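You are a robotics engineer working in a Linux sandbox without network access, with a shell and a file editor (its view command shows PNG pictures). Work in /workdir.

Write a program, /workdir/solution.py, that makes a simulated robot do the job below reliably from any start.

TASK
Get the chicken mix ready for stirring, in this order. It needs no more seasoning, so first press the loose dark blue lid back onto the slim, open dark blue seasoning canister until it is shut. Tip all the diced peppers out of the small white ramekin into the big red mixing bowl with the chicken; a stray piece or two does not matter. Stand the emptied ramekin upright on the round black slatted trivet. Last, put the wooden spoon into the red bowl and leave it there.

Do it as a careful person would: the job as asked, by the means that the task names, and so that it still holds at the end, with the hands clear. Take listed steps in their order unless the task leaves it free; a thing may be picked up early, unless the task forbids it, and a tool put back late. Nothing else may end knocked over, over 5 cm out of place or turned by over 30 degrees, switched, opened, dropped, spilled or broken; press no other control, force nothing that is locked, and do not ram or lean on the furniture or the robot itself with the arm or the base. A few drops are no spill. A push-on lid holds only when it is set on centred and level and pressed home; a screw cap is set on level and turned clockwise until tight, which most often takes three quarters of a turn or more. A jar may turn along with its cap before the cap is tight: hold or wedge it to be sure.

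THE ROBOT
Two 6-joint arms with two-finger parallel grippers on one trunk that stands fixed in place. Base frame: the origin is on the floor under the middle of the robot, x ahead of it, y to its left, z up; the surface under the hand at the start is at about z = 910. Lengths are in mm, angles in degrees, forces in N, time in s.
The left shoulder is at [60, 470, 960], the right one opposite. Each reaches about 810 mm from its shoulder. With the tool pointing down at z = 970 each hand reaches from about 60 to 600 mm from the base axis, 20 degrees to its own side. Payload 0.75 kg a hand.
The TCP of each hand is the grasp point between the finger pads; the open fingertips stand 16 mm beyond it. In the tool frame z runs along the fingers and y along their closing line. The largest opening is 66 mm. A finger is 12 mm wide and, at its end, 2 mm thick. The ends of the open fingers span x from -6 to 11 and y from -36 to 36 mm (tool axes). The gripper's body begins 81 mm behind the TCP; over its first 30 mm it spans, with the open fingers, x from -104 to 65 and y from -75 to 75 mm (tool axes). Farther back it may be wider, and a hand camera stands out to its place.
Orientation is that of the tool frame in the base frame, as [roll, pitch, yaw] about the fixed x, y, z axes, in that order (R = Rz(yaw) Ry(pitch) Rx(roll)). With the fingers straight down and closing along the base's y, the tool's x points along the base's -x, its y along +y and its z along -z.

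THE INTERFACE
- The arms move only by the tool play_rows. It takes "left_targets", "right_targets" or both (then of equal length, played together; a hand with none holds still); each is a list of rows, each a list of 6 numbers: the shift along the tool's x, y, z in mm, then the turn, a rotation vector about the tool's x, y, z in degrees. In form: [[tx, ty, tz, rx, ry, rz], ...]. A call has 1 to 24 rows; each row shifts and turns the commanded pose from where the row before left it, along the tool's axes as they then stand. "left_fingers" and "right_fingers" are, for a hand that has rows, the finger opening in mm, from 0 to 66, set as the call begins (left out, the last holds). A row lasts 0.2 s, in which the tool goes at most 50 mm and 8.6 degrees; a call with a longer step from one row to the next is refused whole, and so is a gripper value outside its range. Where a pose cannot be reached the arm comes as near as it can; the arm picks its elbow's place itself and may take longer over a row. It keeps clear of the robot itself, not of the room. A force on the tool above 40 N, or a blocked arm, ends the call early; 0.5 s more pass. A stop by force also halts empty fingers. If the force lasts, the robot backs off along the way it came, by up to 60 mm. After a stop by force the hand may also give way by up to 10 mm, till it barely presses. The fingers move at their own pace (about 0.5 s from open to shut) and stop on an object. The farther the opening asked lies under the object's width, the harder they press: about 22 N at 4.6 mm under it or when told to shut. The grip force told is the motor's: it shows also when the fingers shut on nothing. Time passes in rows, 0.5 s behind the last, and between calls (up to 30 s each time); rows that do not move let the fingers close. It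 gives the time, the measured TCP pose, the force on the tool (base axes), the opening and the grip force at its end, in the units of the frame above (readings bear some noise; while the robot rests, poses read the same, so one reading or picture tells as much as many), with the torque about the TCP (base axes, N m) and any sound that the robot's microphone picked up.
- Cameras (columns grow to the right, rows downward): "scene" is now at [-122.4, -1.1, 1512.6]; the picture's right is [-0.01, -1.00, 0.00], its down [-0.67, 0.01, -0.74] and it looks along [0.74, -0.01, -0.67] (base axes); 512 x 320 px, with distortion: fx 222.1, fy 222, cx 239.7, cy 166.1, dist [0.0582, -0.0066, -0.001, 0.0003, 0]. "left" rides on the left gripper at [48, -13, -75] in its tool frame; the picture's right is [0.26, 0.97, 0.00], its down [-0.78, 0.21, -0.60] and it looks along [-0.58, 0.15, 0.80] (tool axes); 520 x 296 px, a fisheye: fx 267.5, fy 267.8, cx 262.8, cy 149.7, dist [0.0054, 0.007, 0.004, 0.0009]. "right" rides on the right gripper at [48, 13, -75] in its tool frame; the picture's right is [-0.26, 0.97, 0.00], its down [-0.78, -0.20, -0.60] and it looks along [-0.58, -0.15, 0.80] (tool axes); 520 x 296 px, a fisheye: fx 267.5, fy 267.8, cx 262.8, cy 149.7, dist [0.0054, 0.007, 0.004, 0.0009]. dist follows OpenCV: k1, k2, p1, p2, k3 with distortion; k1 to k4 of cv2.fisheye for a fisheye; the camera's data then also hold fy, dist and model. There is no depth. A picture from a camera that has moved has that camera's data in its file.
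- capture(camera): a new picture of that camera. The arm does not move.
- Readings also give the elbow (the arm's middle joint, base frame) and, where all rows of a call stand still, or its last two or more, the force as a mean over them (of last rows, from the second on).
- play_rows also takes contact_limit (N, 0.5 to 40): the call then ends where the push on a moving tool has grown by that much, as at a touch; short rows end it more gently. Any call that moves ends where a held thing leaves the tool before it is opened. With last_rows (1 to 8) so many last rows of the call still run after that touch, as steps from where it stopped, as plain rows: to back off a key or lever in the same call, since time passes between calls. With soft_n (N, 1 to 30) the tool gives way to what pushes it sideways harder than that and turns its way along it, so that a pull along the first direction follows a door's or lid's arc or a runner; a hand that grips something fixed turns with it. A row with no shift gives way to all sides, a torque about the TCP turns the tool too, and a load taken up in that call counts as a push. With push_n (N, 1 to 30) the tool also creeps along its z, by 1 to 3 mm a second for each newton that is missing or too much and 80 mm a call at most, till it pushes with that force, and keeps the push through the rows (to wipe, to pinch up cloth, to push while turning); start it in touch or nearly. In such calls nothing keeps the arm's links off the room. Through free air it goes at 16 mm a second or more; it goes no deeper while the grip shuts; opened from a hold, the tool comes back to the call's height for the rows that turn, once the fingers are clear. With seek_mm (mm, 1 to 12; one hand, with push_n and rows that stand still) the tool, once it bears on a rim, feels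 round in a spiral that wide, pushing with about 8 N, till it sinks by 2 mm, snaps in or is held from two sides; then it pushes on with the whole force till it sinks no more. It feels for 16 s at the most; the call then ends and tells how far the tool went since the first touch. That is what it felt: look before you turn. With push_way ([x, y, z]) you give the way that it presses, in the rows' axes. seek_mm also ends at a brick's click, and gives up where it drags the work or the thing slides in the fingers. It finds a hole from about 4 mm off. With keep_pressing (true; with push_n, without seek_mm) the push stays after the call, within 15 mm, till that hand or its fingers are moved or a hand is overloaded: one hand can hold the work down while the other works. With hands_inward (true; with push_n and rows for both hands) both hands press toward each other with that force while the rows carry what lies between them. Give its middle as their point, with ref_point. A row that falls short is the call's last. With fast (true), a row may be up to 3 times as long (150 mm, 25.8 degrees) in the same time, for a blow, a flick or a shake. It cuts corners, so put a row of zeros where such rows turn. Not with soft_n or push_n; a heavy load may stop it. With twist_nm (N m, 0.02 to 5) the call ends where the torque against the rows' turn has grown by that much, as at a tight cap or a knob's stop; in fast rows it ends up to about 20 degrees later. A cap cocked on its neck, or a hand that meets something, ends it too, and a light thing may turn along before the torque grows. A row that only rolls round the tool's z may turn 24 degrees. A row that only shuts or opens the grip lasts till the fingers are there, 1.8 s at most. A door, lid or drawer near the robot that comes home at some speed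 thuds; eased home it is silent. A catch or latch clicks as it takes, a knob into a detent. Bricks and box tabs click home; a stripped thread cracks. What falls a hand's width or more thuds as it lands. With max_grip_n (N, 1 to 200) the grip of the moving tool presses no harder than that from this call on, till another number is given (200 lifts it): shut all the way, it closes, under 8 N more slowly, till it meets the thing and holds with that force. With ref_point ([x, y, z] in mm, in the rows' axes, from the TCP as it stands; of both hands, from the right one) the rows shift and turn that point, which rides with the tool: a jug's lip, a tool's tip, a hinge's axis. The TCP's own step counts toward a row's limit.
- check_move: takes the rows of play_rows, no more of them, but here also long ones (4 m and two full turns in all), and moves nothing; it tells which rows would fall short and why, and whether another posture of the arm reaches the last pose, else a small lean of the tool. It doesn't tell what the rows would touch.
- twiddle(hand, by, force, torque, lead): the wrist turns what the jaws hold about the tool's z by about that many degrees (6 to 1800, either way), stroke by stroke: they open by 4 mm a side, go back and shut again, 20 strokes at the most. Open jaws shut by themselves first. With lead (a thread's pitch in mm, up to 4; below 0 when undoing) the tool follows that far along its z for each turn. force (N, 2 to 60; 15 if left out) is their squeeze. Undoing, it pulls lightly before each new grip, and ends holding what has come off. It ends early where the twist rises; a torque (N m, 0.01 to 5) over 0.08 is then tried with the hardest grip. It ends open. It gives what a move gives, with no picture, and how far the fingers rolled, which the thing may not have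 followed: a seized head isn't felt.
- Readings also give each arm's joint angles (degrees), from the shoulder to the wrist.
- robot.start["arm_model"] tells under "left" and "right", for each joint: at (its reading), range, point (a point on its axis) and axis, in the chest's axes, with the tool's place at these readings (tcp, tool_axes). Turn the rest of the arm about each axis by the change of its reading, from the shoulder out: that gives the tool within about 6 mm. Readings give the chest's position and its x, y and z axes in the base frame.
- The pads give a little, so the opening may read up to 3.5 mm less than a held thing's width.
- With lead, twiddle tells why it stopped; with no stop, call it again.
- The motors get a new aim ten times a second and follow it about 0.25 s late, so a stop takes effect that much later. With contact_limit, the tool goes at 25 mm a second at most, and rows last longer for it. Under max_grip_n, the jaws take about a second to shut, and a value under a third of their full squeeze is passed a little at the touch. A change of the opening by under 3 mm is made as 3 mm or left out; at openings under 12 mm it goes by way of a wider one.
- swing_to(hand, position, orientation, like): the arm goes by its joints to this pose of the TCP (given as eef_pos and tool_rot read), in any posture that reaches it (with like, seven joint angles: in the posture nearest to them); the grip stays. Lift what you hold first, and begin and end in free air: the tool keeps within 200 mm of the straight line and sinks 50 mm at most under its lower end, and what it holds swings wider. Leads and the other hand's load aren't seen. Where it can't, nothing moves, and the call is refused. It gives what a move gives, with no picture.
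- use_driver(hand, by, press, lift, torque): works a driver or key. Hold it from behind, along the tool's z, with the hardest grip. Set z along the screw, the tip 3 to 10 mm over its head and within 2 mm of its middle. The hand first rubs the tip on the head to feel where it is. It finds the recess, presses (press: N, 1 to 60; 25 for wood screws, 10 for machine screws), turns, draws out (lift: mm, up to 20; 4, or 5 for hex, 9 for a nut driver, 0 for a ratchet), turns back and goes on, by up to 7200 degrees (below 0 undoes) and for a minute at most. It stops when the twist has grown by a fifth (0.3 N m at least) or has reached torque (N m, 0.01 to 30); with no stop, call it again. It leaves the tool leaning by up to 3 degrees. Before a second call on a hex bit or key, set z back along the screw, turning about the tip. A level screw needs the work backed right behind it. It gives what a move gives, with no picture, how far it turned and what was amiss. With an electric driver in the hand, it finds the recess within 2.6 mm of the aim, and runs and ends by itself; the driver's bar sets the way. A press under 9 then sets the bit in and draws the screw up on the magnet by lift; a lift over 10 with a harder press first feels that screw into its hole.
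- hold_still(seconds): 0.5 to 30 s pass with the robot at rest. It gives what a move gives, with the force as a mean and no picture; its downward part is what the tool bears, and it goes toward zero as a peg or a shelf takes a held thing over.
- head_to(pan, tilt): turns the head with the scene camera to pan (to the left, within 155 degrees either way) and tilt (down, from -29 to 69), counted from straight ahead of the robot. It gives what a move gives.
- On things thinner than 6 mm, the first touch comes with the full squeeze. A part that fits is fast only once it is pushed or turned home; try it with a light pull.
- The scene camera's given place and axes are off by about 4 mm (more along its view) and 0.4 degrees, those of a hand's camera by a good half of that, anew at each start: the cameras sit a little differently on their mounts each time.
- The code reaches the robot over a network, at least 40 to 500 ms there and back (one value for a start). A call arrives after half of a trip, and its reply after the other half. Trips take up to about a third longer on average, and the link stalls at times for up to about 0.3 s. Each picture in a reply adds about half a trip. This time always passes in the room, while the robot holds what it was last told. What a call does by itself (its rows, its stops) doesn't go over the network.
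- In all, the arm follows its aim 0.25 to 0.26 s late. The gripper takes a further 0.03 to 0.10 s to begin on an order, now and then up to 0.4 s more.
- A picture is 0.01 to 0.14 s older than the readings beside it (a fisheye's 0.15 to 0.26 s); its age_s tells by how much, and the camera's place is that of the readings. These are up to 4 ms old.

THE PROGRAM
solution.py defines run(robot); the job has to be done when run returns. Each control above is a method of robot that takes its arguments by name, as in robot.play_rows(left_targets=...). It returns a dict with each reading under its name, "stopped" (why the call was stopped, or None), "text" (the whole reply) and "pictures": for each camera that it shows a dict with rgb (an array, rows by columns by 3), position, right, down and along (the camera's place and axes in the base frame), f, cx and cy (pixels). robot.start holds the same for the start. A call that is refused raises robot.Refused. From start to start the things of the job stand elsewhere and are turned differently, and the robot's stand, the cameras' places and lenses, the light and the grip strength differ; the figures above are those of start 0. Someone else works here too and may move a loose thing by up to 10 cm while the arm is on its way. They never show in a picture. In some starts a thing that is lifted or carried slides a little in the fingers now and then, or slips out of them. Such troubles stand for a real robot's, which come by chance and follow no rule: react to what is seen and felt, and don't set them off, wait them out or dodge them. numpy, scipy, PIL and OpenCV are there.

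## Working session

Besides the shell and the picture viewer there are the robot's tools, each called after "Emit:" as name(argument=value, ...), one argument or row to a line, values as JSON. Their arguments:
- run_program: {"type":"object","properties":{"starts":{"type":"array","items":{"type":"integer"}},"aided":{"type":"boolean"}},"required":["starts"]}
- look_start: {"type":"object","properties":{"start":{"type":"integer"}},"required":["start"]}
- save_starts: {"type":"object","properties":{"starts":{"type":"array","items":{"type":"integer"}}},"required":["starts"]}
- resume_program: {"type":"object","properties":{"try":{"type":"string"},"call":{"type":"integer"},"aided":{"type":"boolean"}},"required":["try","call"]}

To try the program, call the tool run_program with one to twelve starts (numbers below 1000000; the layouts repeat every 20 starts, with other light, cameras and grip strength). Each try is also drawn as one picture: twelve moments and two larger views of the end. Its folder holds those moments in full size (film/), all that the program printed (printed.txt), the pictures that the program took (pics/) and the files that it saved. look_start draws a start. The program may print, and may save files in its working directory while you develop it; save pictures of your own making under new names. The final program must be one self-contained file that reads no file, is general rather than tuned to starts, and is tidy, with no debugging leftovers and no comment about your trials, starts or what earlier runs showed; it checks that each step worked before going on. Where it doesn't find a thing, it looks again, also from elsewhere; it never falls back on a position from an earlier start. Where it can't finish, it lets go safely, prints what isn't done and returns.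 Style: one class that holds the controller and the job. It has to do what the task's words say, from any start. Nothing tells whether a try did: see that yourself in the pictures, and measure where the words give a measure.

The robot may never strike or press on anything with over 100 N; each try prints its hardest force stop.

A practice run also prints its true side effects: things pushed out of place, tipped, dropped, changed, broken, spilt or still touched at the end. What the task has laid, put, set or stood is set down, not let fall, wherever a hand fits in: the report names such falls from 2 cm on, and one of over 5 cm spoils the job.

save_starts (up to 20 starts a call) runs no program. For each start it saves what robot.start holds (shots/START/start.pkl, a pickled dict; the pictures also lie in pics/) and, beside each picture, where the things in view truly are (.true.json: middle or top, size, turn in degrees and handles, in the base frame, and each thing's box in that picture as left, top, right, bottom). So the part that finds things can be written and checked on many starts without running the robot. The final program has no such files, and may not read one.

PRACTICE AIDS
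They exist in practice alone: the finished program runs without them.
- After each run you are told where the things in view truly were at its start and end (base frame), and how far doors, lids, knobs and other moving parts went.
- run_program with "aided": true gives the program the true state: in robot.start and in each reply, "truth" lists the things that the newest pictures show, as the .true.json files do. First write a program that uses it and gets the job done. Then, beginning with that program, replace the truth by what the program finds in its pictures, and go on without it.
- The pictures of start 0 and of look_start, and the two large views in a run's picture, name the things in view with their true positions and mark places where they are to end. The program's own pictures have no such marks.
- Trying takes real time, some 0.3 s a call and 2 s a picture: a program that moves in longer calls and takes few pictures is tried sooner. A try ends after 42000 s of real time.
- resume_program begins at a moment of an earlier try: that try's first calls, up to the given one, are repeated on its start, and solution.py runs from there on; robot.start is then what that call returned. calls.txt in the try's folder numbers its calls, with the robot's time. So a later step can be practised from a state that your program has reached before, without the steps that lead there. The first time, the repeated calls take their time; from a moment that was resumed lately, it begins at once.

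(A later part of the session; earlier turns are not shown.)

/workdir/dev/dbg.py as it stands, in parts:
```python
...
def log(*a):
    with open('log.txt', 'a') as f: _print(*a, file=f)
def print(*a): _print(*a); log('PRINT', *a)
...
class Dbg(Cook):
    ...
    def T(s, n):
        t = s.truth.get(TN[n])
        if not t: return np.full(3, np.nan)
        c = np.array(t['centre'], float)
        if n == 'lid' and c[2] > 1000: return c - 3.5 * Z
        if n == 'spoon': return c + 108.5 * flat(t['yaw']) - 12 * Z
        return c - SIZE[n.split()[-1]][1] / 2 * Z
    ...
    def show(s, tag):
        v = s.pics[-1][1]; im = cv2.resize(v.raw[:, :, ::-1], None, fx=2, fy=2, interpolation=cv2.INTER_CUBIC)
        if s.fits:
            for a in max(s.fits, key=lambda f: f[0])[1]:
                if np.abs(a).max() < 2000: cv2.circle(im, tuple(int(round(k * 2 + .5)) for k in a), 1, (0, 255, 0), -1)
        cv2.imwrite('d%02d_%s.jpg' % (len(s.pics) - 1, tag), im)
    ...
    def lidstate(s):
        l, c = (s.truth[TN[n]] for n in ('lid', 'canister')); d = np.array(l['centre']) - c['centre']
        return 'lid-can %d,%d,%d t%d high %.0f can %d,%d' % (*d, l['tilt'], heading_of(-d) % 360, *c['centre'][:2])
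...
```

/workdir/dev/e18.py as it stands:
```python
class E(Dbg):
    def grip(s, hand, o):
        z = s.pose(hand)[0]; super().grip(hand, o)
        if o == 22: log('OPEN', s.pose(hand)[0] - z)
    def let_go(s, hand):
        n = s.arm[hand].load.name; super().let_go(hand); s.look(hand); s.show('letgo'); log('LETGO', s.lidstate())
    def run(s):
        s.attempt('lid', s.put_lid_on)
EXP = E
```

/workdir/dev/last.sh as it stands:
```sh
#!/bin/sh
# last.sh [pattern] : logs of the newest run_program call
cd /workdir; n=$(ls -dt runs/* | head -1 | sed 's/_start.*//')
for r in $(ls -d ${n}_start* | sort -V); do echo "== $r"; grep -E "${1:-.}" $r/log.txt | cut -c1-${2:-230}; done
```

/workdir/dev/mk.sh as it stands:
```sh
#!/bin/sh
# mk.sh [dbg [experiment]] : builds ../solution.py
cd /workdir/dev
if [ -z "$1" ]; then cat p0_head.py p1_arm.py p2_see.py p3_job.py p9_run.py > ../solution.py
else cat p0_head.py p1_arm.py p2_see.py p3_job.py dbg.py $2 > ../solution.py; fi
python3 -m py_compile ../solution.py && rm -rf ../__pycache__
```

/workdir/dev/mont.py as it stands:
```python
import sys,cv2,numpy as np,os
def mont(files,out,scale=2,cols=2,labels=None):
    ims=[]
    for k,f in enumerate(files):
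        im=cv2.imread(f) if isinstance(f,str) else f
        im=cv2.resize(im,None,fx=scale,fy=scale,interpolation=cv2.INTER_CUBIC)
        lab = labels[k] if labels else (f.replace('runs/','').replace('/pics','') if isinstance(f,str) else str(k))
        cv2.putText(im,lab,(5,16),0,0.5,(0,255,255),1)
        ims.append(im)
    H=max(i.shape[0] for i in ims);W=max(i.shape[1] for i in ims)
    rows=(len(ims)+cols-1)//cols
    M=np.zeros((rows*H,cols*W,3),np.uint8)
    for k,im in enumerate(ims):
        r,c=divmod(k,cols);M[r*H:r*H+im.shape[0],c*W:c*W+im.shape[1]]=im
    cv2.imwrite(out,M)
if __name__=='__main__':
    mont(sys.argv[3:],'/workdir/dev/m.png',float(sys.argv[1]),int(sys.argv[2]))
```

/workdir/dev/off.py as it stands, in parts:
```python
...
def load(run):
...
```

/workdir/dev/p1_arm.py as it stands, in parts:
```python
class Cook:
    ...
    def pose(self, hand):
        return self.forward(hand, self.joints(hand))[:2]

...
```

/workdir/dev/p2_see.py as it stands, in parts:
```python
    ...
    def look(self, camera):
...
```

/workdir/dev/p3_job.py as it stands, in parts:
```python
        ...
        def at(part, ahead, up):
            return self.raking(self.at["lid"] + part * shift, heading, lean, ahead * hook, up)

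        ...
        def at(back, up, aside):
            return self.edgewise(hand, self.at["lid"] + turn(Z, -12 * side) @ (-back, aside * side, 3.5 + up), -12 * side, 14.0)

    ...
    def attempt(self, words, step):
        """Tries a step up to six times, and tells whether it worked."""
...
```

```bash
cd /workdir/dev; cat > e19.py <<'EOF'
exec(open('/workdir/dev/e18.py').read()) if False else None
class E(Dbg):
    def sight(s, hand, name, search=0., view=None):
        r = super().sight(hand, name, search, view)
        if name == 'canister' and not search:
            s.bad = {-280: 8, -180: 11, -330: 6, -230: 7}[int(s.T('canister')[1])]
            s.at['canister'] = s.at['canister'] + s.bad * X; log('BAD', s.bad)
        return r
    def grip(s, hand, o):
        z = s.pose(hand)[0]; super().grip(hand, o)
        if o in (22, 46): log('OPEN', o, s.pose(hand)[0] - z, s.now[hand + '_ft_force']); s.look(hand); log('OPEN', s.lidstate())
    def let_go(s, hand):
        n = s.arm[hand].load.name; super().let_go(hand); s.look(hand); s.show('letgo'); log('LETGO', s.lidstate())
    def run(s):
        s.attempt('lid', s.put_lid_on)
EXP = E
EOF
./mk.sh dbg e19.py
```

```text
(no output)
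```

Emit:
run_program(
  starts=[1000,69,22,14],
  aided=true,
)

```text
start 1000: the program ran to its end; ended at 94 s after 83 calls; force stops 0; side effects: none; picture: runs/080_start1000/film.png
truly, at the start (base frame, mm): seasoning canister middle [400.0, -280.0, 965.0], turned -90.0 degrees; ramekin middle [360.0, 190.0, 939.0], turned -90.0 degrees; mixing bowl middle [400.0, -50.0, 966.0], turned -90.0 degrees; trivet middle [340.0, 360.0, 919.0], turned -90.0 degrees; wooden spoon middle [537.0, -345.0, 922.0], turned -89.0 degrees; canister lid middle [340.0, -380.0, 914.0], turned -90.0 degrees; spoon rest middle [537.0, -335.0, 917.0], turned -89.0 degrees; top worktop unit drawer middle [458.0, 370.0, 780.0], slid to 0.0 (shut 0.0, open 475.0)
truly, at the end (base frame, mm): seasoning canister middle [401.0, -280.0, 965.0], turned -90.0 degrees; ramekin middle [360.0, 190.0, 939.0], turned -90.0 degrees; mixing bowl middle [400.0, -50.0, 966.0], turned -90.0 degrees; trivet middle [340.0, 360.0, 919.0], turned -90.0 degrees; wooden spoon middle [537.0, -345.0, 922.0], turned -89.0 degrees; canister lid middle [392.0, -277.0, 1022.0], turned -94.0 degrees; spoon rest middle [537.0, -335.0, 917.0], turned -89.0 degrees; top worktop unit drawer middle [458.0, 370.0, 780.0], slid to 0.0 (shut 0.0, open 475.0)
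truly, parts that move: top worktop unit drawer slides from 0 (shut) to 475 (open) mm: 0 at the start, 0 to 0 on the way, 0 at the end; right pan cupboard door turns from 0 (shut) to 108 (open) degrees: 0 at the start, 0 to 0 on the way, 0 at the end; left pan cupboard door turns from 0 (shut) to 108 (open) degrees: 0 at the start, 0 to 0 on the way, 0 at the end

start 69: the program ran to its end; ended at 427 s after 328 calls; force stops 0; side effects: seasoning can/cap on the floor; picture: runs/080_start69/film.png
truly, at the start (base frame, mm): seasoning canister middle [400.0, -230.0, 965.0], turned -90.0 degrees; ramekin middle [360.0, 240.0, 939.0], turned -90.0 degrees; mixing bowl middle [400.0, 0.0, 966.0], turned -90.0 degrees; trivet middle [340.0, 410.0, 919.0], turned -90.0 degrees; wooden spoon middle [537.0, -295.0, 922.0], turned -89.0 degrees; canister lid middle [340.0, -330.0, 914.0], turned -90.0 degrees; spoon rest middle [537.0, -285.0, 917.0], turned -89.0 degrees; top worktop unit drawer middle [458.0, 420.0, 780.0], slid to 0.0 (shut 0.0, open 475.0); chip bowl middle [580.0, -700.0, 953.0], turned -90.0 degrees
truly, at the end (base frame, mm): seasoning canister middle [400.0, -230.0, 965.0], turned -90.0 degrees; ramekin middle [360.0, 240.0, 939.0], turned -90.0 degrees; mixing bowl middle [400.0, 0.0, 966.0], turned -90.0 degrees; trivet middle [340.0, 410.0, 919.0], turned -90.0 degrees; wooden spoon middle [537.0, -295.0, 922.0], turned -89.0 degrees; spoon rest middle [537.0, -285.0, 917.0], turned -89.0 degrees; top worktop unit drawer middle [458.0, 420.0, 780.0], slid to 0.0 (shut 0.0, open 475.0); chip bowl middle [580.0, -700.0, 953.0], turned -90.0 degrees
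truly, parts that move: top worktop unit drawer slides from 0 (shut) to 475 (open) mm: 0 at the start, 0 to 0 on the way, 0 at the end; right pan cupboard door turns from 0 (shut) to 108 (open) degrees: 0 at the start, 0 to 0 on the way, 0 at the end; left pan cupboard door turns from 0 (shut) to 108 (open) degrees: 0 at the start, 0 to 0 on the way, -0 at the end
could not lid: the lid hangs askew in the fingers
could not lid: can't see the lid
could not lid: can't see the lid
could not lid: can't see the lid
could not lid: can't see the lid
could not lid: can't see the lid

start 22: the program ran to its end; ended at 121 s after 91 calls; force stops 0; side effects: none; picture: runs/080_start22/film.png
truly, at the start (base frame, mm): seasoning canister middle [400.0, -180.0, 965.0], turned -90.0 degrees; ramekin middle [360.0, 290.0, 939.0], turned -90.0 degrees; mixing bowl middle [400.0, 50.0, 966.0], turned -90.0 degrees; trivet middle [340.0, 460.0, 919.0], turned -90.0 degrees; wooden spoon middle [537.0, -245.0, 922.0], turned -89.0 degrees; canister lid middle [340.0, -280.0, 914.0], turned -90.0 degrees; chip bowl middle [580.0, -650.0, 953.0], turned -90.0 degrees; top worktop unit drawer middle [458.0, 470.0, 780.0], slid to 0.0 (shut 0.0, open 475.0); spoon rest middle [537.0, -235.0, 917.0], turned -89.0 degrees
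truly, at the end (base frame, mm): seasoning canister middle [404.0, -178.0, 965.0], turned -90.0 degrees; ramekin middle [360.0, 290.0, 939.0], turned -90.0 degrees; mixing bowl middle [400.0, 50.0, 966.0], turned -90.0 degrees; trivet middle [340.0, 460.0, 919.0], turned -90.0 degrees; wooden spoon middle [537.0, -245.0, 922.0], turned -89.0 degrees; canister lid middle [394.0, -180.0, 1022.0], turned -81.0 degrees; spoon rest middle [537.0, -235.0, 917.0], turned -89.0 degrees; top worktop unit drawer middle [458.0, 470.0, 780.0], slid to 0.0 (shut 0.0, open 475.0)
truly, parts that move: top worktop unit drawer slides from 0 (shut) to 475 (open) mm: 0 at the start, 0 to 0 on the way, 0 at the end; right pan cupboard door turns from 0 (shut) to 108 (open) degrees: 0 at the start, 0 to 0 on the way, 0 at the end

start 14: the program ran to its end; ended at 82 s after 73 calls; force stops 0; side effects: none; picture: runs/080_start14/film.png
truly, at the start (base frame, mm): seasoning canister middle [400.0, -330.0, 965.0], turned -90.0 degrees; ramekin middle [360.0, 140.0, 939.0], turned -90.0 degrees; mixing bowl middle [400.0, -100.0, 966.0], turned -90.0 degrees; trivet middle [340.0, 310.0, 919.0], turned -90.0 degrees; wooden spoon middle [537.0, -395.0, 922.0], turned -89.0 degrees; canister lid middle [340.0, -430.0, 914.0], turned -90.0 degrees; spoon rest middle [537.0, -385.0, 917.0], turned -89.0 degrees; top worktop unit drawer middle [458.0, 320.0, 780.0], slid to 0.0 (shut 0.0, open 475.0)
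truly, at the end (base frame, mm): seasoning canister middle [402.0, -331.0, 965.0], turned -90.0 degrees; ramekin middle [360.0, 140.0, 939.0], turned -90.0 degrees; mixing bowl middle [400.0, -100.0, 966.0], turned -90.0 degrees; trivet middle [340.0, 310.0, 919.0], turned -90.0 degrees; wooden spoon middle [537.0, -395.0, 922.0], turned -89.0 degrees; canister lid middle [395.0, -328.0, 1022.0], turned -93.0 degrees; spoon rest middle [537.0, -385.0, 917.0], turned -89.0 degrees; top worktop unit drawer middle [458.0, 320.0, 780.0], slid to 0.0 (shut 0.0, open 475.0)
truly, parts that move: top worktop unit drawer slides from 0 (shut) to 475 (open) mm: 0 at the start, 0 to 0 on the way, 0 at the end; right pan cupboard door turns from 0 (shut) to 108 (open) degrees: 0 at the start, 0 to 0 on the way, 0 at the end; left pan cupboard door turns from 0 (shut) to 108 (open) degrees: 0 at the start, 0 to 0 on the way, 0 at the end
```

```bash
cd /workdir; dev/last.sh 'BAD|OPEN|LETGO|Error|PRINT|STOP' 200
```

```text
== runs/080_start14
BAD 6
OPEN 22 [ 0.1 -0.3  0.2] [2.3, 5.0, -1.5]
OPEN lid-can -8,3,57 t8 high 339 can 402,-330
OPEN 46 [ 0.  -0.1  0.1] [1.6, 4.8, -7.2]
OPEN lid-can -7,4,57 t9 high 330 can 402,-331
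LETGO lid-can -7,3,57 t9 high 337 can 402,-331
== runs/080_start22
BAD 11
OPEN 22 [-0.3  0.9  6.3] [-2.3, -2.0, 2.9]
OPEN lid-can -3,1,60 t2 high 342 can 403,-179
OPEN 22 [-0.5  0.6  5.9] [-1.7, -1.1, 4.8]
OPEN lid-can -6,0,59 t1 high 0 can 403,-179
OPEN 22 [-0.   0.  -0.2] [-0.1, 0.5, -1.8]
OPEN lid-can -10,-2,57 t7 high 11 can 404,-178
OPEN 46 [0.  0.  0.1] [0.2, -1.0, 1.6]
OPEN lid-can -10,-2,57 t9 high 11 can 404,-178
LETGO lid-can -10,-2,57 t9 high 11 can 404,-178
== runs/080_start69
PRINT could not lid: the lid hangs askew in the fingers
OPEN 46 [ 1.4  0.7 -0.4] [0.7, -8.6, 4.4]
OPEN lid-can -199,43,-82 t106 high 348 can 400,-230
LETGO lid-can -199,43,-82 t106 high 348 can 400,-230
PRINT could not lid: can't see the lid
PRINT could not lid: can't see the lid
PRINT could not lid: can't see the lid
PRINT could not lid: can't see the lid
PRINT could not lid: can't see the lid
== runs/080_start1000
BAD 8
OPEN 22 [-0.   0.3  5.7] [-1.8, -3.9, 4.6]
OPEN lid-can -4,2,59 t2 high 333 can 400,-279
OPEN 22 [-0.   0.  -0.1] [-0.5, 0.6, -0.1]
OPEN lid-can -9,3,57 t8 high 342 can 401,-280
OPEN 46 [ 0.  -0.1  0. ] [0.0, -1.9, -1.1]
OPEN lid-can -9,3,57 t9 high 342 can 401,-280
LETGO lid-can -9,3,57 t9 high 342 can 401,-280
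```

```bash
cd /workdir; sed -n 1,32p runs/080_start69/log.txt | cut -c1-250; ls runs/080_start69/d*.jpg | head -20; python3 dev/mont.py 0.6 3 $(ls runs/080_start69/d*.jpg | sed -n 3,8p)
```

```text
survey c2 canister [ 406.6 -228.4] [6.6 1.6] bowl [392.6   3.5] [-7.4  3.5]
 inside 122.3 true 120.0 [ 340.3 -329.   910. ] score 0.93 match 1.00
 choose (1, array([-84.3,  99.1,   0. ]), np.float64(-73.6354517226088), 0) [ 27.  -7. 112.   0.  75. 101.]
 travel      c6 t=8 pos [ 338.5 -325.5  989.5] lead [ 1.   0.4 -1.6] F [ 2.  -0.2  6.2] w 43.9 g 0.0 q [ 27  -7 111   0  76 101]
 sight v2 lid [ 341.1 -333.5  909.9] err [ 1.1 -3.5 -0.6] off [ 0.7 -0.  -0.1 -1.2  0.1 -0. ] score 1.00 match 1.00/1
 travel      c18 t=25 pos [ 299.3 -470.3 1157.9] lead [-2.6  1.5  8.7] F [ 0.2  0.7 -9.4] w 66.0 g 0.1 q [  0 -19  91   0 109   0]
survey c20 canister [ 406.6 -228.4] [6.6 1.6] bowl [392.6   3.5] [-7.4  3.5]
 inside 36.5 true 35.0 [ 253.5 -233.2  910. ] score 0.91 match 1.00
 choose (1, array([-19.5,  38.3,   0. ]), np.float64(-62.993327647549116), 0) [ 51.  -8. 113.   0.  75. 114.]
 travel      c24 t=33 pos [ 252.  -231.   990.2] lead [-0.5  1.6 -2.9] F [2.  1.2 5.6] w 43.9 g 0.0 q [ 51  -8 113   0  76 114]
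 sight v5 lid [ 255.1 -236.5  909.6] err [ 0.1 -2.5 -0.9] off [ 0.8  0.  -0.2 -1.   0.4  0. ] score 0.91 match 0.99/1
 travel      c34 t=47 pos [ 300.4 -470.4 1157.8] lead [-4.4  0.1  4.9] F [9.5 0.9 5.9] w 66.0 g 0.1 q [  0 -19  91   0 109   0]
survey c36 canister [ 406.6 -228.4] [6.6 1.6] bowl [392.6   3.5] [-7.4  3.5]
 inside 15.3 true 14.0 [ 232.3 -199.   910. ] score 0.79 match 1.00
 choose  [ 108.   18.  121.  -58.   98. -125.]
 travel      c40 t=55 pos [ 139.2 -182.5  953.1] lead [ 4.7 -4.5 -3.9] F [-0.5  5.2  3.9] w 66.0 g 0.1 q [ 109   18  121  -58   98 -125]
 sight v8 lid [ 234.3 -195.1  911.2] err [0.3 4.9 0.7] off [ 0.4  0.1 -0.2 -0.2 -0.3 -3.3] score 0.53 match 1.00/1
 upside down False
 sight v9 lid [ 234.4 -196.7  910. ] err [ 0.4  3.3 -0.5] off [ 0.4 -0.1  0.1 -0.  -0.5 -3.7] score 0.67 match 1.00/1
 sight v10 lid [ 233.7 -196.3  910.4] err [-0.3  3.7 -0.1] off [ 0.4 -0.1  0.1 -0.  -0.5 -3.7] score 0.00 match 0.96/1
 grip 0      c52 t=66 pos [ 194.7 -183.1  919.3] lead [ 3.3 -1.8  8.4] F [-2.3  6.3 -1.1] w 8.1 g 27.9 q [ 100   22  125  -65   90 -121]
 load v11 lid [-4.8  3.2 41.6] tilt [-0.3  0. ] at [ 279.5 -196.1  969.1] w 3.4 g 27.7 match 0.28/10 | true lid [274.0, -199.0, 939.0] tilt 50 yaw -98.0 canister [400.0, -230.0, 965.0] tilt 0 yaw -90.0
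PRINT could not lid: the lid hangs askew in the fingers
   TEXT 60 ['heard: thud']
 grip 46     c60 t=80 pos [ 193.9 -183.   918.8] lead [3.6 1.5 3.9] F [ 0.7 -8.6  4.4] w 45.8 g 0.0 q [ 100   22  125  -64   90 -120]
OPEN 46 [ 1.4  0.7 -0.4] [0.7, -8.6, 4.4]
OPEN lid-can -199,43,-82 t106 high 348 can 400,-230
LETGO lid-can -199,43,-82 t106 high 348 can 400,-230
 travel      c68 t=91 pos [ 299.3 -470.  1158.3] lead [-2.8 -1.5  8.8] F [ 0.   1.2 -7.5] w 65.8 g 0.0 q [  0 -19  91   0 109   0]
survey c70 canister [ 406.6 -228.4] [6.6 1.6] bowl [392.6   3.5] [-7.4  3.5]
 choose  [  47.   -7.   94.  -27.   69. -129.]
 travel      c86 t=111 pos [ 400.3  234.4 1120. ] lead [-2.6  2.3 17. ] F [ 6.6 -5.3  0.2] w 66.0 g 0.1 q [  47   -7   94  -27   69 -129]
runs/080_start69/d02_lid.jpg
runs/080_start69/d05_lid.jpg
runs/080_start69/d08_lid.jpg
runs/080_start69/d09_lid.jpg
runs/080_start69/d10_lid.jpg
runs/080_start69/d11_held.jpg
runs/080_start69/d13_letgo.jpg
```

View /workdir/dev/m.png

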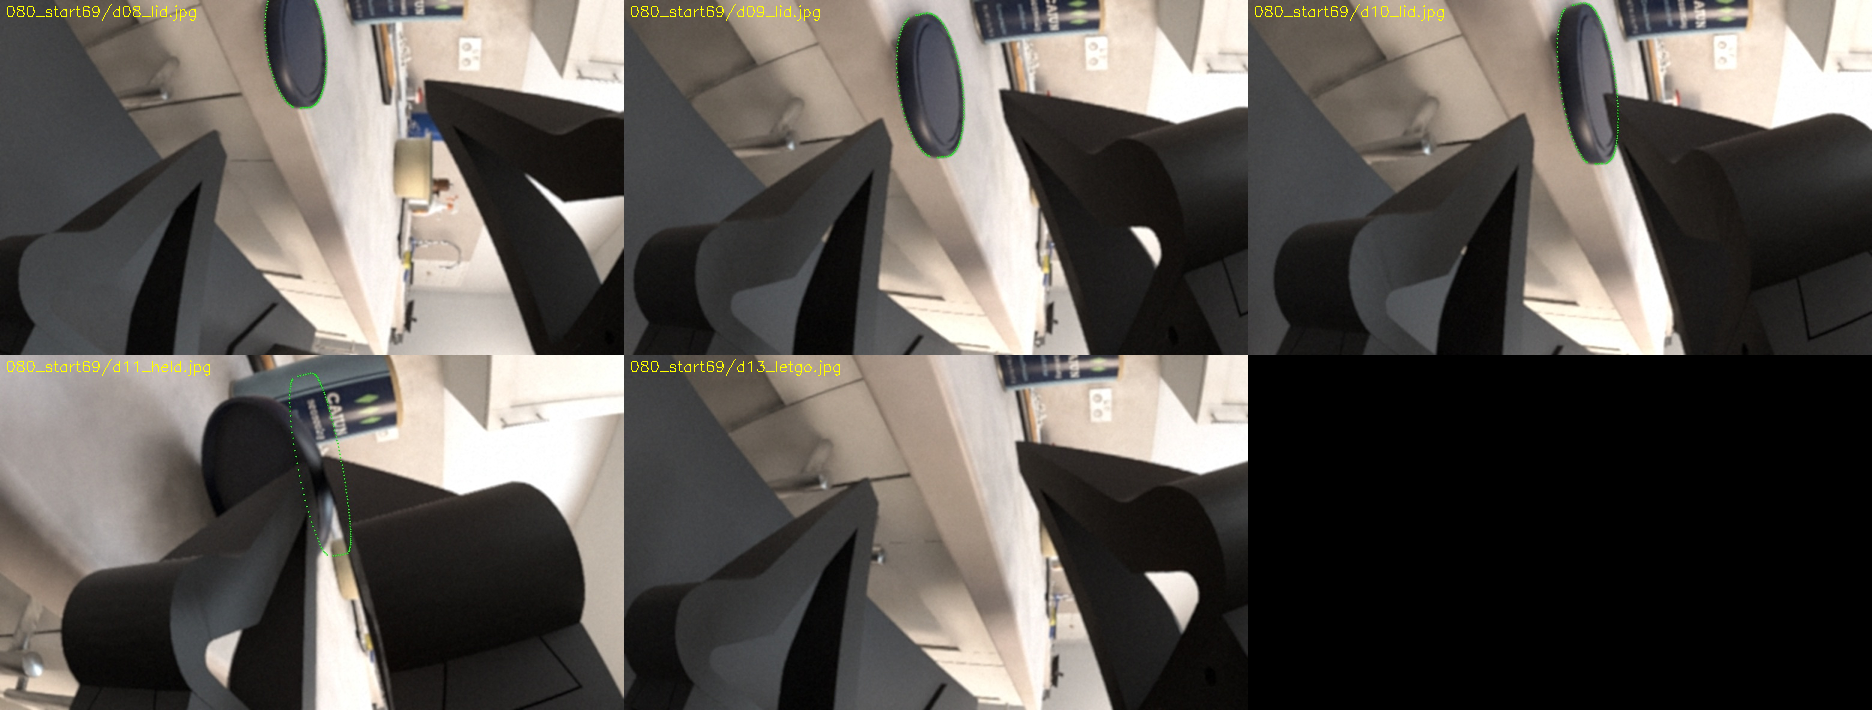

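```bash
cd /workdir; python3 - <<'EOF'
import re, glob, numpy as np
n=0;bad=0
for f in sorted(glob.glob('runs/0[4-9]*/log.txt')):
    L=open(f).read().split('\n')
    for i,l in enumerate(L):
        if l.startswith(' grip 0') and i+1<len(L) and re.match(r' sight v\d+ lid',L[i-1]):
            seq=[]
            for x in L[i+1:]:
                if re.match(r' load v\d+ lid',x):
                    m=re.search(r'lid \[(.*?)\].* w (\S+) g (\S+) match (\S+).*true lid \[.*?\] tilt (\d+)',x)
                    if m: seq.append((m.group(1),m.group(2),m.group(5)))
                elif x.startswith((' grip','PRINT','   STOP')): end=x[:70]; break
            w=re.search(r'F \[(.*?)\] w (\S+) g (\S+)',l); n+=1
            ok=end.startswith(' grip'); bad+=not ok
            print(f[5:-8].ljust(14),'ok ' if ok else 'BAD','w',w.group(2),'g',w.group(3),'first',seq[0][0] if seq else '',' '.join('%s/t%s'%s[1:] for s in seq), '' if ok else end[-32:])
print(n,bad)
EOF
```

```text
040_start0     ok  w 7.7 g 21.9 first -2.8  2.7 44.3 6.2/t15 6.2/t14 6.2/t15 6.2/t12 6.2/t12 6.2/t11 
041_start0     ok  w 7.5 g 21.9 first -4.1  3.  46.1 6.2/t14 6.2/t14 6.2/t15 6.2/t15 6.2/t15 6.2/t14 
041_start1     ok  w 7.2 g 29.0 first -2.3  2.2 44.9 6.1/t14 6.1/t13 6.1/t14 6.1/t15 6.1/t15 6.1/t15 6.1/t15 
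042_start0     ok  w 7.7 g 21.2 first -4.2  0.4 41.4 6.1/t20 6.1/t15 6.1/t15 6.1/t15 6.1/t15 
042_start1     ok  w 7.8 g 29.4 first -2.1  2.1 43.  6.1/t15 6.1/t13 6.1/t15 6.1/t15 6.1/t15 6.1/t15 
042_start2     ok  w 7.6 g 32.5 first -5.2  2.6 41.9 6.2/t17 6.0/t17 6.0/t14 6.0/t14 6.0/t15 6.0/t15 
042_start5     ok  w 7.9 g 25.8 first -0.5  2.3 43.8 6.1/t13 6.1/t13 6.1/t15 6.1/t15 6.1/t16 6.1/t15 
043_start0     ok  w 8.0 g 22.3 first -3.5  2.2 42.5 6.2/t15 6.2/t14 6.2/t15 6.2/t15 6.2/t14 6.2/t14 6.2/t14 6.2/t14 
043_start1     ok  w 8.0 g 28.5 first -2.8  2.  42.3 6.1/t15 6.1/t13 6.1/t15 6.1/t15 6.1/t15 6.1/t14 6.1/t14 6.1/t14 6.1/t14 6.1/t14 
043_start2     BAD w 7.6 g 33.0 first   (right hand): the held thing lef
043_start5     ok  w 7.9 g 26.0 first  0.6  2.3 43.6 6.1/t13 6.1/t13 6.1/t15 6.1/t15 6.1/t15 6.1/t16 6.1/t16 6.1/t16 6.1/t16 6.1/t16 
044_start0     ok  w 8.2 g 21.9 first -3.7  2.1 40.5 6.1/t16 6.1/t0 6.1/t1 6.1/t1 
044_start1     ok  w 8.2 g 28.5 first -2.5  2.1 41.1 6.1/t16 5.9/t2 5.9/t2 5.9/t1 5.9/t1 
044_start5     ok  w 8.2 g 26.3 first  0.4  1.1 42.1 5.4/t16 5.4/t5 5.4/t2 5.4/t3 5.4/t3 
046_start0     ok  w 7.8 g 22.3 first -4.8  2.1 40.4 6.1/t16 6.1/t0 6.1/t0 6.1/t1 
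046_start1     ok  w 7.8 g 29.7 first -5.1  2.1 41.3 5.9/t16 5.9/t1 5.9/t0 5.9/t1 
046_start5     ok  w 7.9 g 26.0 first -5.7  1.9 41.6 6.0/t16 6.0/t1 6.0/t0 6.0/t0 
047_start0     ok  w 6.1 g 22.0 first -3.7  2.2 42.7 7.2/t167 
048_start0     ok  w 8.0 g 22.2 first -4.3  2.1 40.4 6.1/t1 5.9/t4 5.8/t1 5.8/t1 
048_start1     ok  w 8.0 g 28.7 first -4.3  2.2 42.8 6.1/t0 6.1/t0 6.1/t0 6.1/t1 
048_start15    ok  w 7.4 g 30.7 first -5.6  2.6 40.8 5.9/t2 5.9/t1 5.9/t1 5.9/t1 5.9/t1 
048_start17    ok  w 7.3 g 33.4 first -4.9  2.8 42.5 6.0/t1 6.0/t1 6.0/t1 6.0/t2 
048_start2     ok  w 7.6 g 33.2 first -5.2  2.4 41.1 6.0/t1 6.0/t1 6.0/t0 6.0/t0 
048_start5     ok  w 7.8 g 25.9 first -5.1 -0.6 39.9 6.0/t2 5.8/t4 5.8/t2 5.8/t4 
049_start0     ok  w 7.8 g 22.3 first -3.4  2.5 42.9 6.2/t1 6.2/t4 6.2/t0 6.2/t0 
049_start1     ok  w 8.0 g 29.3 first -5.4  1.3 42.5 5.9/t2 5.9/t0 5.9/t0 5.9/t0 
049_start14    ok  w 8.3 g 21.0 first -5.4  2.2 41.7 6.1/t2 5.9/t2 5.9/t1 6.1/t0 
049_start15    ok  w 7.9 g 30.6 first -5.5  1.4 43.8 6.0/t0 5.9/t0 5.9/t2 5.9/t3 5.9/t3 
049_start16    ok  w 7.6 g 32.9 first -6.5  1.1 42.3 5.7/t3 5.7/t1 5.7/t1 5.7/t0 5.7/t4 
049_start3     ok  w 7.8 g 26.6 first -4.4  2.2 42.1 6.0/t1 6.0/t1 6.0/t1 6.0/t0 
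049_start4     ok  w 7.3 g 32.8 first -5.3  2.3 42.  6.1/t1 6.1/t1 6.1/t1 6.1/t3 
049_start5     ok  w 7.9 g 26.0 first -5.1 -0.7 40.6 6.0/t1 6.0/t4 5.8/t0 5.8/t0 
050_start14    ok  w 8.3 g 20.9 first -5.   2.4 42.  6.1/t2 6.1/t2 6.1/t1 6.1/t1 
050_start15    ok  w 8.1 g 29.5 first -5.9  1.7 42.3 5.9/t2 5.9/t1 5.9/t1 5.9/t1 5.9/t1 
050_start16    ok  w 8.0 g 33.6 first -3.7  2.6 42.6 6.1/t0 6.1/t1 6.1/t1 6.1/t1 6.1/t0 
050_start17    ok  w 7.8 g 33.1 first -4.2  2.8 41.9 6.0/t1 6.0/t1 6.0/t1 6.0/t1 
050_start2     ok  w 7.6 g 33.4 first -5.6  1.1 40.9 5.8/t2 6.0/t1 5.8/t5 5.8/t1 
050_start5     ok  w 7.9 g 25.9 first -5.4 -0.7 40.4 6.0/t1 6.0/t5 6.0/t0 6.0/t0 
050_start6     ok  w 7.8 g 32.9 first -6.  -0.1 40.4 6.0/t1 6.0/t4 6.0/t1 6.0/t0 
050_start7     ok  w 8.1 g 29.1 first -5.9  0.8 42.6 5.9/t1 5.9/t0 5.9/t1 5.9/t1 
051_start14    ok  w 8.3 g 21.1 first -4.7  2.5 42.2 6.1/t1 6.1/t1 6.1/t1 6.1/t0 
051_start15    ok  w 7.5 g 29.8 first -5.9  2.5 40.6 5.9/t2 5.9/t1 5.9/t1 5.9/t1 5.9/t1 
051_start16    ok  w 7.6 g 33.0 first -6.3  1.9 41.2 6.1/t1 6.1/t1 6.1/t1 6.1/t1 6.1/t0 
051_start19    ok  w 7.6 g 33.4 first -5.6  1.1 42.4 6.0/t3 6.0/t1 6.0/t0 6.0/t1 
051_start5     ok  w 7.8 g 25.7 first -5.8 -0.8 41.2 6.1/t1 6.1/t6 6.1/t0 6.1/t0 
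051_start6     ok  w 7.8 g 33.5 first -5.5  3.2 41.9 6.0/t3 5.3/t6 5.3/t3 5.3/t1 
051_start8     ok  w 7.6 g 29.1 first -2.9  2.  40.5 6.1/t1 5.8/t7 5.8/t0 5.8/t5 6.1/t4 
051_start9     ok  w 8.2 g 20.4 first -4.4 -0.4 40.9 6.5/t1 6.5/t5 6.5/t4 6.5/t5 
052_start0     ok  w 7.8 g 22.3 first -4.7  2.3 42.3 6.1/t1 6.1/t0 6.1/t0 6.1/t1 
052_start1     ok  w 7.8 g 29.0 first -5.7  2.1 43.7 6.1/t1 6.1/t0 6.1/t0 6.1/t1 
052_start15    ok  w 7.4 g 30.1 first -5.7  2.8 40.8 6.0/t1 6.0/t1 6.0/t1 6.0/t0 6.0/t0 
052_start16    BAD w 7.6 g 33.0 first -4.8 -0.9 41.9 5.7/t6  right hand has no way to get th
052_start16    BAD w 8.0 g 33.3 first -5.9 -1.2 40.6 6.1/t2  right hand has no way to get th
052_start16    BAD w 7.6 g 32.9 first -5.4 -1.2 41.7 6.1/t1  right hand has no way to get th
052_start16    BAD w 8.0 g 33.0 first -5.  -1.2 41.3 6.1/t1  right hand has no way to get th
052_start2     ok  w 7.6 g 33.4 first -5.4  2.4 41.5 6.0/t1 5.8/t4 5.8/t1 5.8/t1 
052_start8     BAD w 7.5 g 29.1 first -4.1  1.6 41.7 6.1/t2 0.1/t86 anister: the lid has slipped out
054_start8     ok  w 7.6 g 28.8 first -5.   0.9 43.  5.8/t2 5.8/t1 5.8/t0 5.7/t5 5.7/t1 
055_start15    ok  w 7.5 g 30.7 first -5.4  2.4 40.4 5.9/t2 5.9/t1 5.9/t4 5.9/t2 5.9/t1 
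055_start16    ok  w 7.6 g 33.6 first -6.2  1.8 41.6 5.7/t2 5.7/t2 5.7/t1 5.7/t4 5.7/t4 
055_start3     ok  w 7.8 g 26.7 first -6.1  1.5 42.8 6.0/t1 6.0/t1 6.0/t1 6.0/t0 
055_start4     ok  w 7.6 g 33.1 first -5.1  2.6 42.7 6.1/t1 6.1/t1 6.1/t0 6.1/t3 
055_start5     ok  w 7.6 g 26.0 first -5.1 -0.7 41.  6.0/t2 6.0/t4 5.8/t1 5.8/t0 
055_start6     ok  w 7.5 g 33.1 first -4.6  2.7 41.4 4.9/t16 4.9/t18 4.8/t19 4.8/t6 
055_start7     BAD w 7.9 g 28.8 first -4.3  3.  41.1 4.8/t38 4.6/t41 5.1/t29 : the canister can't be made out
055_start7     ok  w 7.7 g 28.9 first -3.7  2.9 41.7 5.1/t14 4.8/t12 4.8/t9 5.1/t4 
055_start9     ok  w 7.8 g 19.4 first -5.1 -0.2 41.7 6.5/t1 6.5/t4 6.5/t1 6.5/t1 
056_start10    BAD w 7.8 g 20.1 first -4.7  3.1 42.6 5.5/t28 e lid hangs askew in the fingers
056_start10    ok  w 7.8 g 20.0 first -3.9  2.3 41.9 6.2/t1 6.2/t0 6.2/t1 
056_start11    BAD w 7.7 g 30.1 first -4.5  1.8 41.3 6.1/t2 5.2/t34 e lid hangs askew in the fingers
056_start11    ok  w 7.7 g 29.2 first -4.6 -0.1 40.2 5.9/t1 5.9/t3 5.9/t4 
056_start12    BAD w 7.6 g 32.9 first -4.1  2.8 40.7 5.3/t34 e lid hangs askew in the fingers
056_start12    ok  w 7.6 g 32.8 first -4.4 -0.4 40.9 6.0/t1 6.0/t4 6.0/t0 
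056_start13    ok  w 7.6 g 33.5 first -3.5  2.4 43.3 5.9/t1 5.9/t1 5.9/t1 
056_start14    ok  w 8.1 g 21.3 first -4.1  2.9 41.8 6.3/t0 6.3/t2 6.3/t1 
056_start17    ok  w 7.3 g 32.7 first -5.4  2.7 41.9 6.0/t1 6.0/t1 6.0/t1 
056_start18    ok  w 7.7 g 33.5 first -4.5  1.5 41.4 5.8/t2 5.8/t1 5.8/t4 
056_start19    ok  w 7.8 g 32.7 first -4.5  2.8 41.9 6.0/t1 5.6/t5 5.6/t1 
056_start20    ok  w 7.7 g 23.0 first -3.   1.8 42.3 5.9/t1 5.9/t1 5.9/t3 
056_start20    BAD w 5.9 g 23.0 first -4.3  3.2 41.  5.9/t163 5.6/t5 e lid hangs askew in the fingers
056_start22    ok  w 7.4 g 32.4 first -5.4  0.4 41.1 6.1/t1 6.1/t3 5.9/t0 
056_start26    BAD w 7.9 g 33.0 first -5.2  2.6 42.8 6.0/t1 6.0/t1 6.0/t1 : the canister can't be made out
056_start26    BAD w 7.7 g 33.1 first -4.3  3.  41.4 4.6/t36 e lid hangs askew in the fingers
056_start26    BAD w 7.6 g 33.1 first -4.5  2.6 42.9 6.0/t0 6.0/t0 6.0/t1 : the canister can't be made out
056_start27    ok  w 7.6 g 32.7 first -3.7  2.9 41.9 6.0/t1 6.0/t1 6.0/t1 6.0/t1 
059_start14    ok  w 8.5 g 21.0 first -5.6  2.2 40.8 5.6/t2 5.6/t2 5.6/t2 
060_start10    ok  w 7.8 g 19.7 first -4.6  2.8 42.7 6.2/t1 6.2/t1 6.2/t0 
060_start12    ok  w 7.8 g 33.3 first -3.6 -1.  41.8 6.0/t6 6.0/t1 6.0/t0 
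060_start15    ok  w 7.7 g 29.1 first -5.3  2.5 40.6 5.9/t1 5.9/t1 5.9/t1 5.9/t1 
060_start17    ok  w 7.5 g 32.7 first -5.4  2.7 42.8 6.0/t0 6.0/t1 6.0/t1 
060_start18    ok  w 7.5 g 33.0 first -5.9  1.5 40.9 5.8/t2 5.8/t1 5.8/t1 
060_start20    ok  w 8.0 g 22.9 first -4.1  2.3 41.3 6.3/t0 6.3/t1 6.3/t1 
060_start22    ok  w 7.7 g 32.8 first -5.3  0.3 41.1 6.1/t1 5.9/t3 5.9/t0 
060_start26    ok  w 7.8 g 33.2 first -3.5  2.8 42.  5.9/t0 5.7/t6 5.7/t1 
061_start20    ok  w 5.6 g 23.3 first -4.1  6.1 40.1 5.6/t161 5.6/t2 5.6/t2 5.6/t2 
061_start20    ok  w 5.9 g 22.9 first -4.8  3.4 41.6 5.9/t165 5.9/t1 5.9/t1 5.9/t1 
062_start62    ok  w 7.9 g 33.3 first -5.7  2.3 41.2 6.0/t1 6.0/t1 6.0/t1 
063_start20    ok  w 5.9 g 22.6 first -4.   3.5 41.9 5.9/t165 5.6/t1 5.9/t0 
064_start65    ok  w 7.7 g 33.1 first -5.   2.1 41.9 6.1/t0 6.1/t1 6.1/t1 
064_start74    ok  w 8.0 g 20.4 first -4.1  2.8 42.2 6.3/t0 6.3/t1 6.3/t1 6.3/t1 
064_start75    ok  w 7.3 g 29.3 first -5.4  2.6 41.3 5.9/t1 5.9/t1 5.9/t0 
064_start76    ok  w 7.7 g 31.0 first -3.8  2.6 41.5 6.1/t1 6.1/t1 6.1/t0 
064_start77    ok  w 8.1 g 23.3 first -4.8  2.2 41.5 6.0/t2 5.7/t6 5.7/t6 
064_start79    ok  w 7.9 g 25.0 first -4.8  2.4 41.4 6.2/t0 6.2/t3 6.2/t2 
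065_start63    ok  w 7.8 g 33.3 first -4.1  3.4 41.8 6.2/t0 6.2/t2 6.2/t1 6.2/t1 
065_start64    BAD w 8.5 g 25.7 first -4.2  3.3 41.4 5.6/t24 e lid hangs askew in the fingers
065_start64    ok  w 7.9 g 25.1 first -3.5 -0.8 41.2 6.2/t0 6.2/t5 6.2/t4 6.2/t0 
065_start66    ok  w 8.0 g 32.8 first -4.9  1.4 41.7 6.1/t2 6.1/t1 6.1/t1 6.1/t0 
065_start69    ok  w 7.5 g 28.1 first -4.8  2.4 42.6 6.0/t0 6.0/t2 6.0/t1 6.0/t1 
066_start66    ok  w 7.8 g 33.3 first -5.2  2.4 42.9 6.1/t0 6.1/t1 6.1/t2 6.1/t1 
066_start67    ok  w 7.8 g 33.2 first -3.7  2.1 41.4 5.9/t1 5.9/t0 5.9/t1 5.9/t0 
066_start68    ok  w 7.4 g 31.3 first -5.1  0.1 41.4 6.1/t1 6.1/t2 6.1/t0 6.1/t0 
066_start70    ok  w 7.6 g 33.2 first -4.1  1.6 41.7 5.9/t2 5.9/t1 5.9/t1 5.9/t1 
066_start95    ok  w 7.4 g 33.2 first -4.8  2.3 41.1 5.9/t1 5.7/t5 5.7/t1 5.7/t1 
067_start71    ok  w 7.6 g 33.6 first -4.4 -0.5 41.  5.9/t0 5.9/t5 5.9/t1 
067_start95    ok  w 7.6 g 33.4 first -5.2  2.1 41.6 5.9/t2 5.9/t1 5.9/t0 
071_start20    BAD w 5.6 g 23.3 first -4.6  3.7 42.7 5.9/t164 5.6/t1 PRINT could not shut: test
071_start20    ok  w 5.9 g 23.3 first -4.3  3.5 43.9 5.9/t165 5.9/t1 5.9/t0 
076_start1000  ok  w 7.8 g 33.0 first -4.8 -0.8 41.1 6.1/t0 6.1/t5 6.1/t1 
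076_start1001  BAD w 7.7 g 28.1 first -4.1  2.2 43.6 6.1/t0 (right hand): the held thing lef
076_start1001  ok  w 5.8 g 27.9 first -4.2  3.5 42.6 5.8/t165 5.8/t1 5.8/t2 
078_start1000  ok  w 7.8 g 32.7 first -5.3  2.2 41.7 6.1/t1 6.1/t1 6.1/t1 
079_start1000  ok  w 7.8 g 33.1 first -5.6  2.1 41.7 6.1/t1 6.1/t1 6.1/t1 
079_start14    ok  w 7.9 g 21.2 first -4.9  2.6 42.7 6.3/t1 6.3/t2 6.1/t1 
079_start15    ok  w 8.1 g 30.4 first -5.   2.4 41.2 5.9/t1 5.9/t1 5.9/t4 5.9/t1 
079_start17    BAD w 7.5 g 33.4 first -4.5  2.5 41.7 6.0/t2 5.5/t24 e lid hangs askew in the fingers
079_start17    ok  w 7.8 g 32.9 first -4.3  2.5 41.4 6.0/t1 6.0/t1 6.0/t1 
079_start22    ok  w 7.7 g 33.0 first -5.8  1.  42.  6.1/t1 5.9/t1 5.9/t0 
079_start26    ok  w 7.9 g 32.9 first -4.6  2.1 42.1 5.9/t0 5.9/t0 5.9/t0 
079_start69    ok  w 7.8 g 27.7 first -4.5  1.4 43.1 6.0/t0 5.7/t2 5.7/t2 
079_start71    ok  w 7.9 g 33.0 first -4.6 -0.4 40.8 5.9/t2 5.9/t3 5.9/t1 5.9/t0 
080_start1000  ok  w 7.5 g 33.5 first -5.2 -0.9 41.8 6.1/t1 6.1/t5 6.1/t1 
080_start14    ok  w 7.9 g 21.0 first -4.9  2.4 42.5 6.3/t1 6.1/t2 6.1/t1 
080_start22    ok  w 7.6 g 32.6 first -6.1  1.2 42.9 6.1/t1 6.1/t1 5.9/t3 
080_start69    BAD w 8.1 g 27.9 first -4.8  3.2 41.6 3.4/t50 e lid hangs askew in the fingers
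135 19
```

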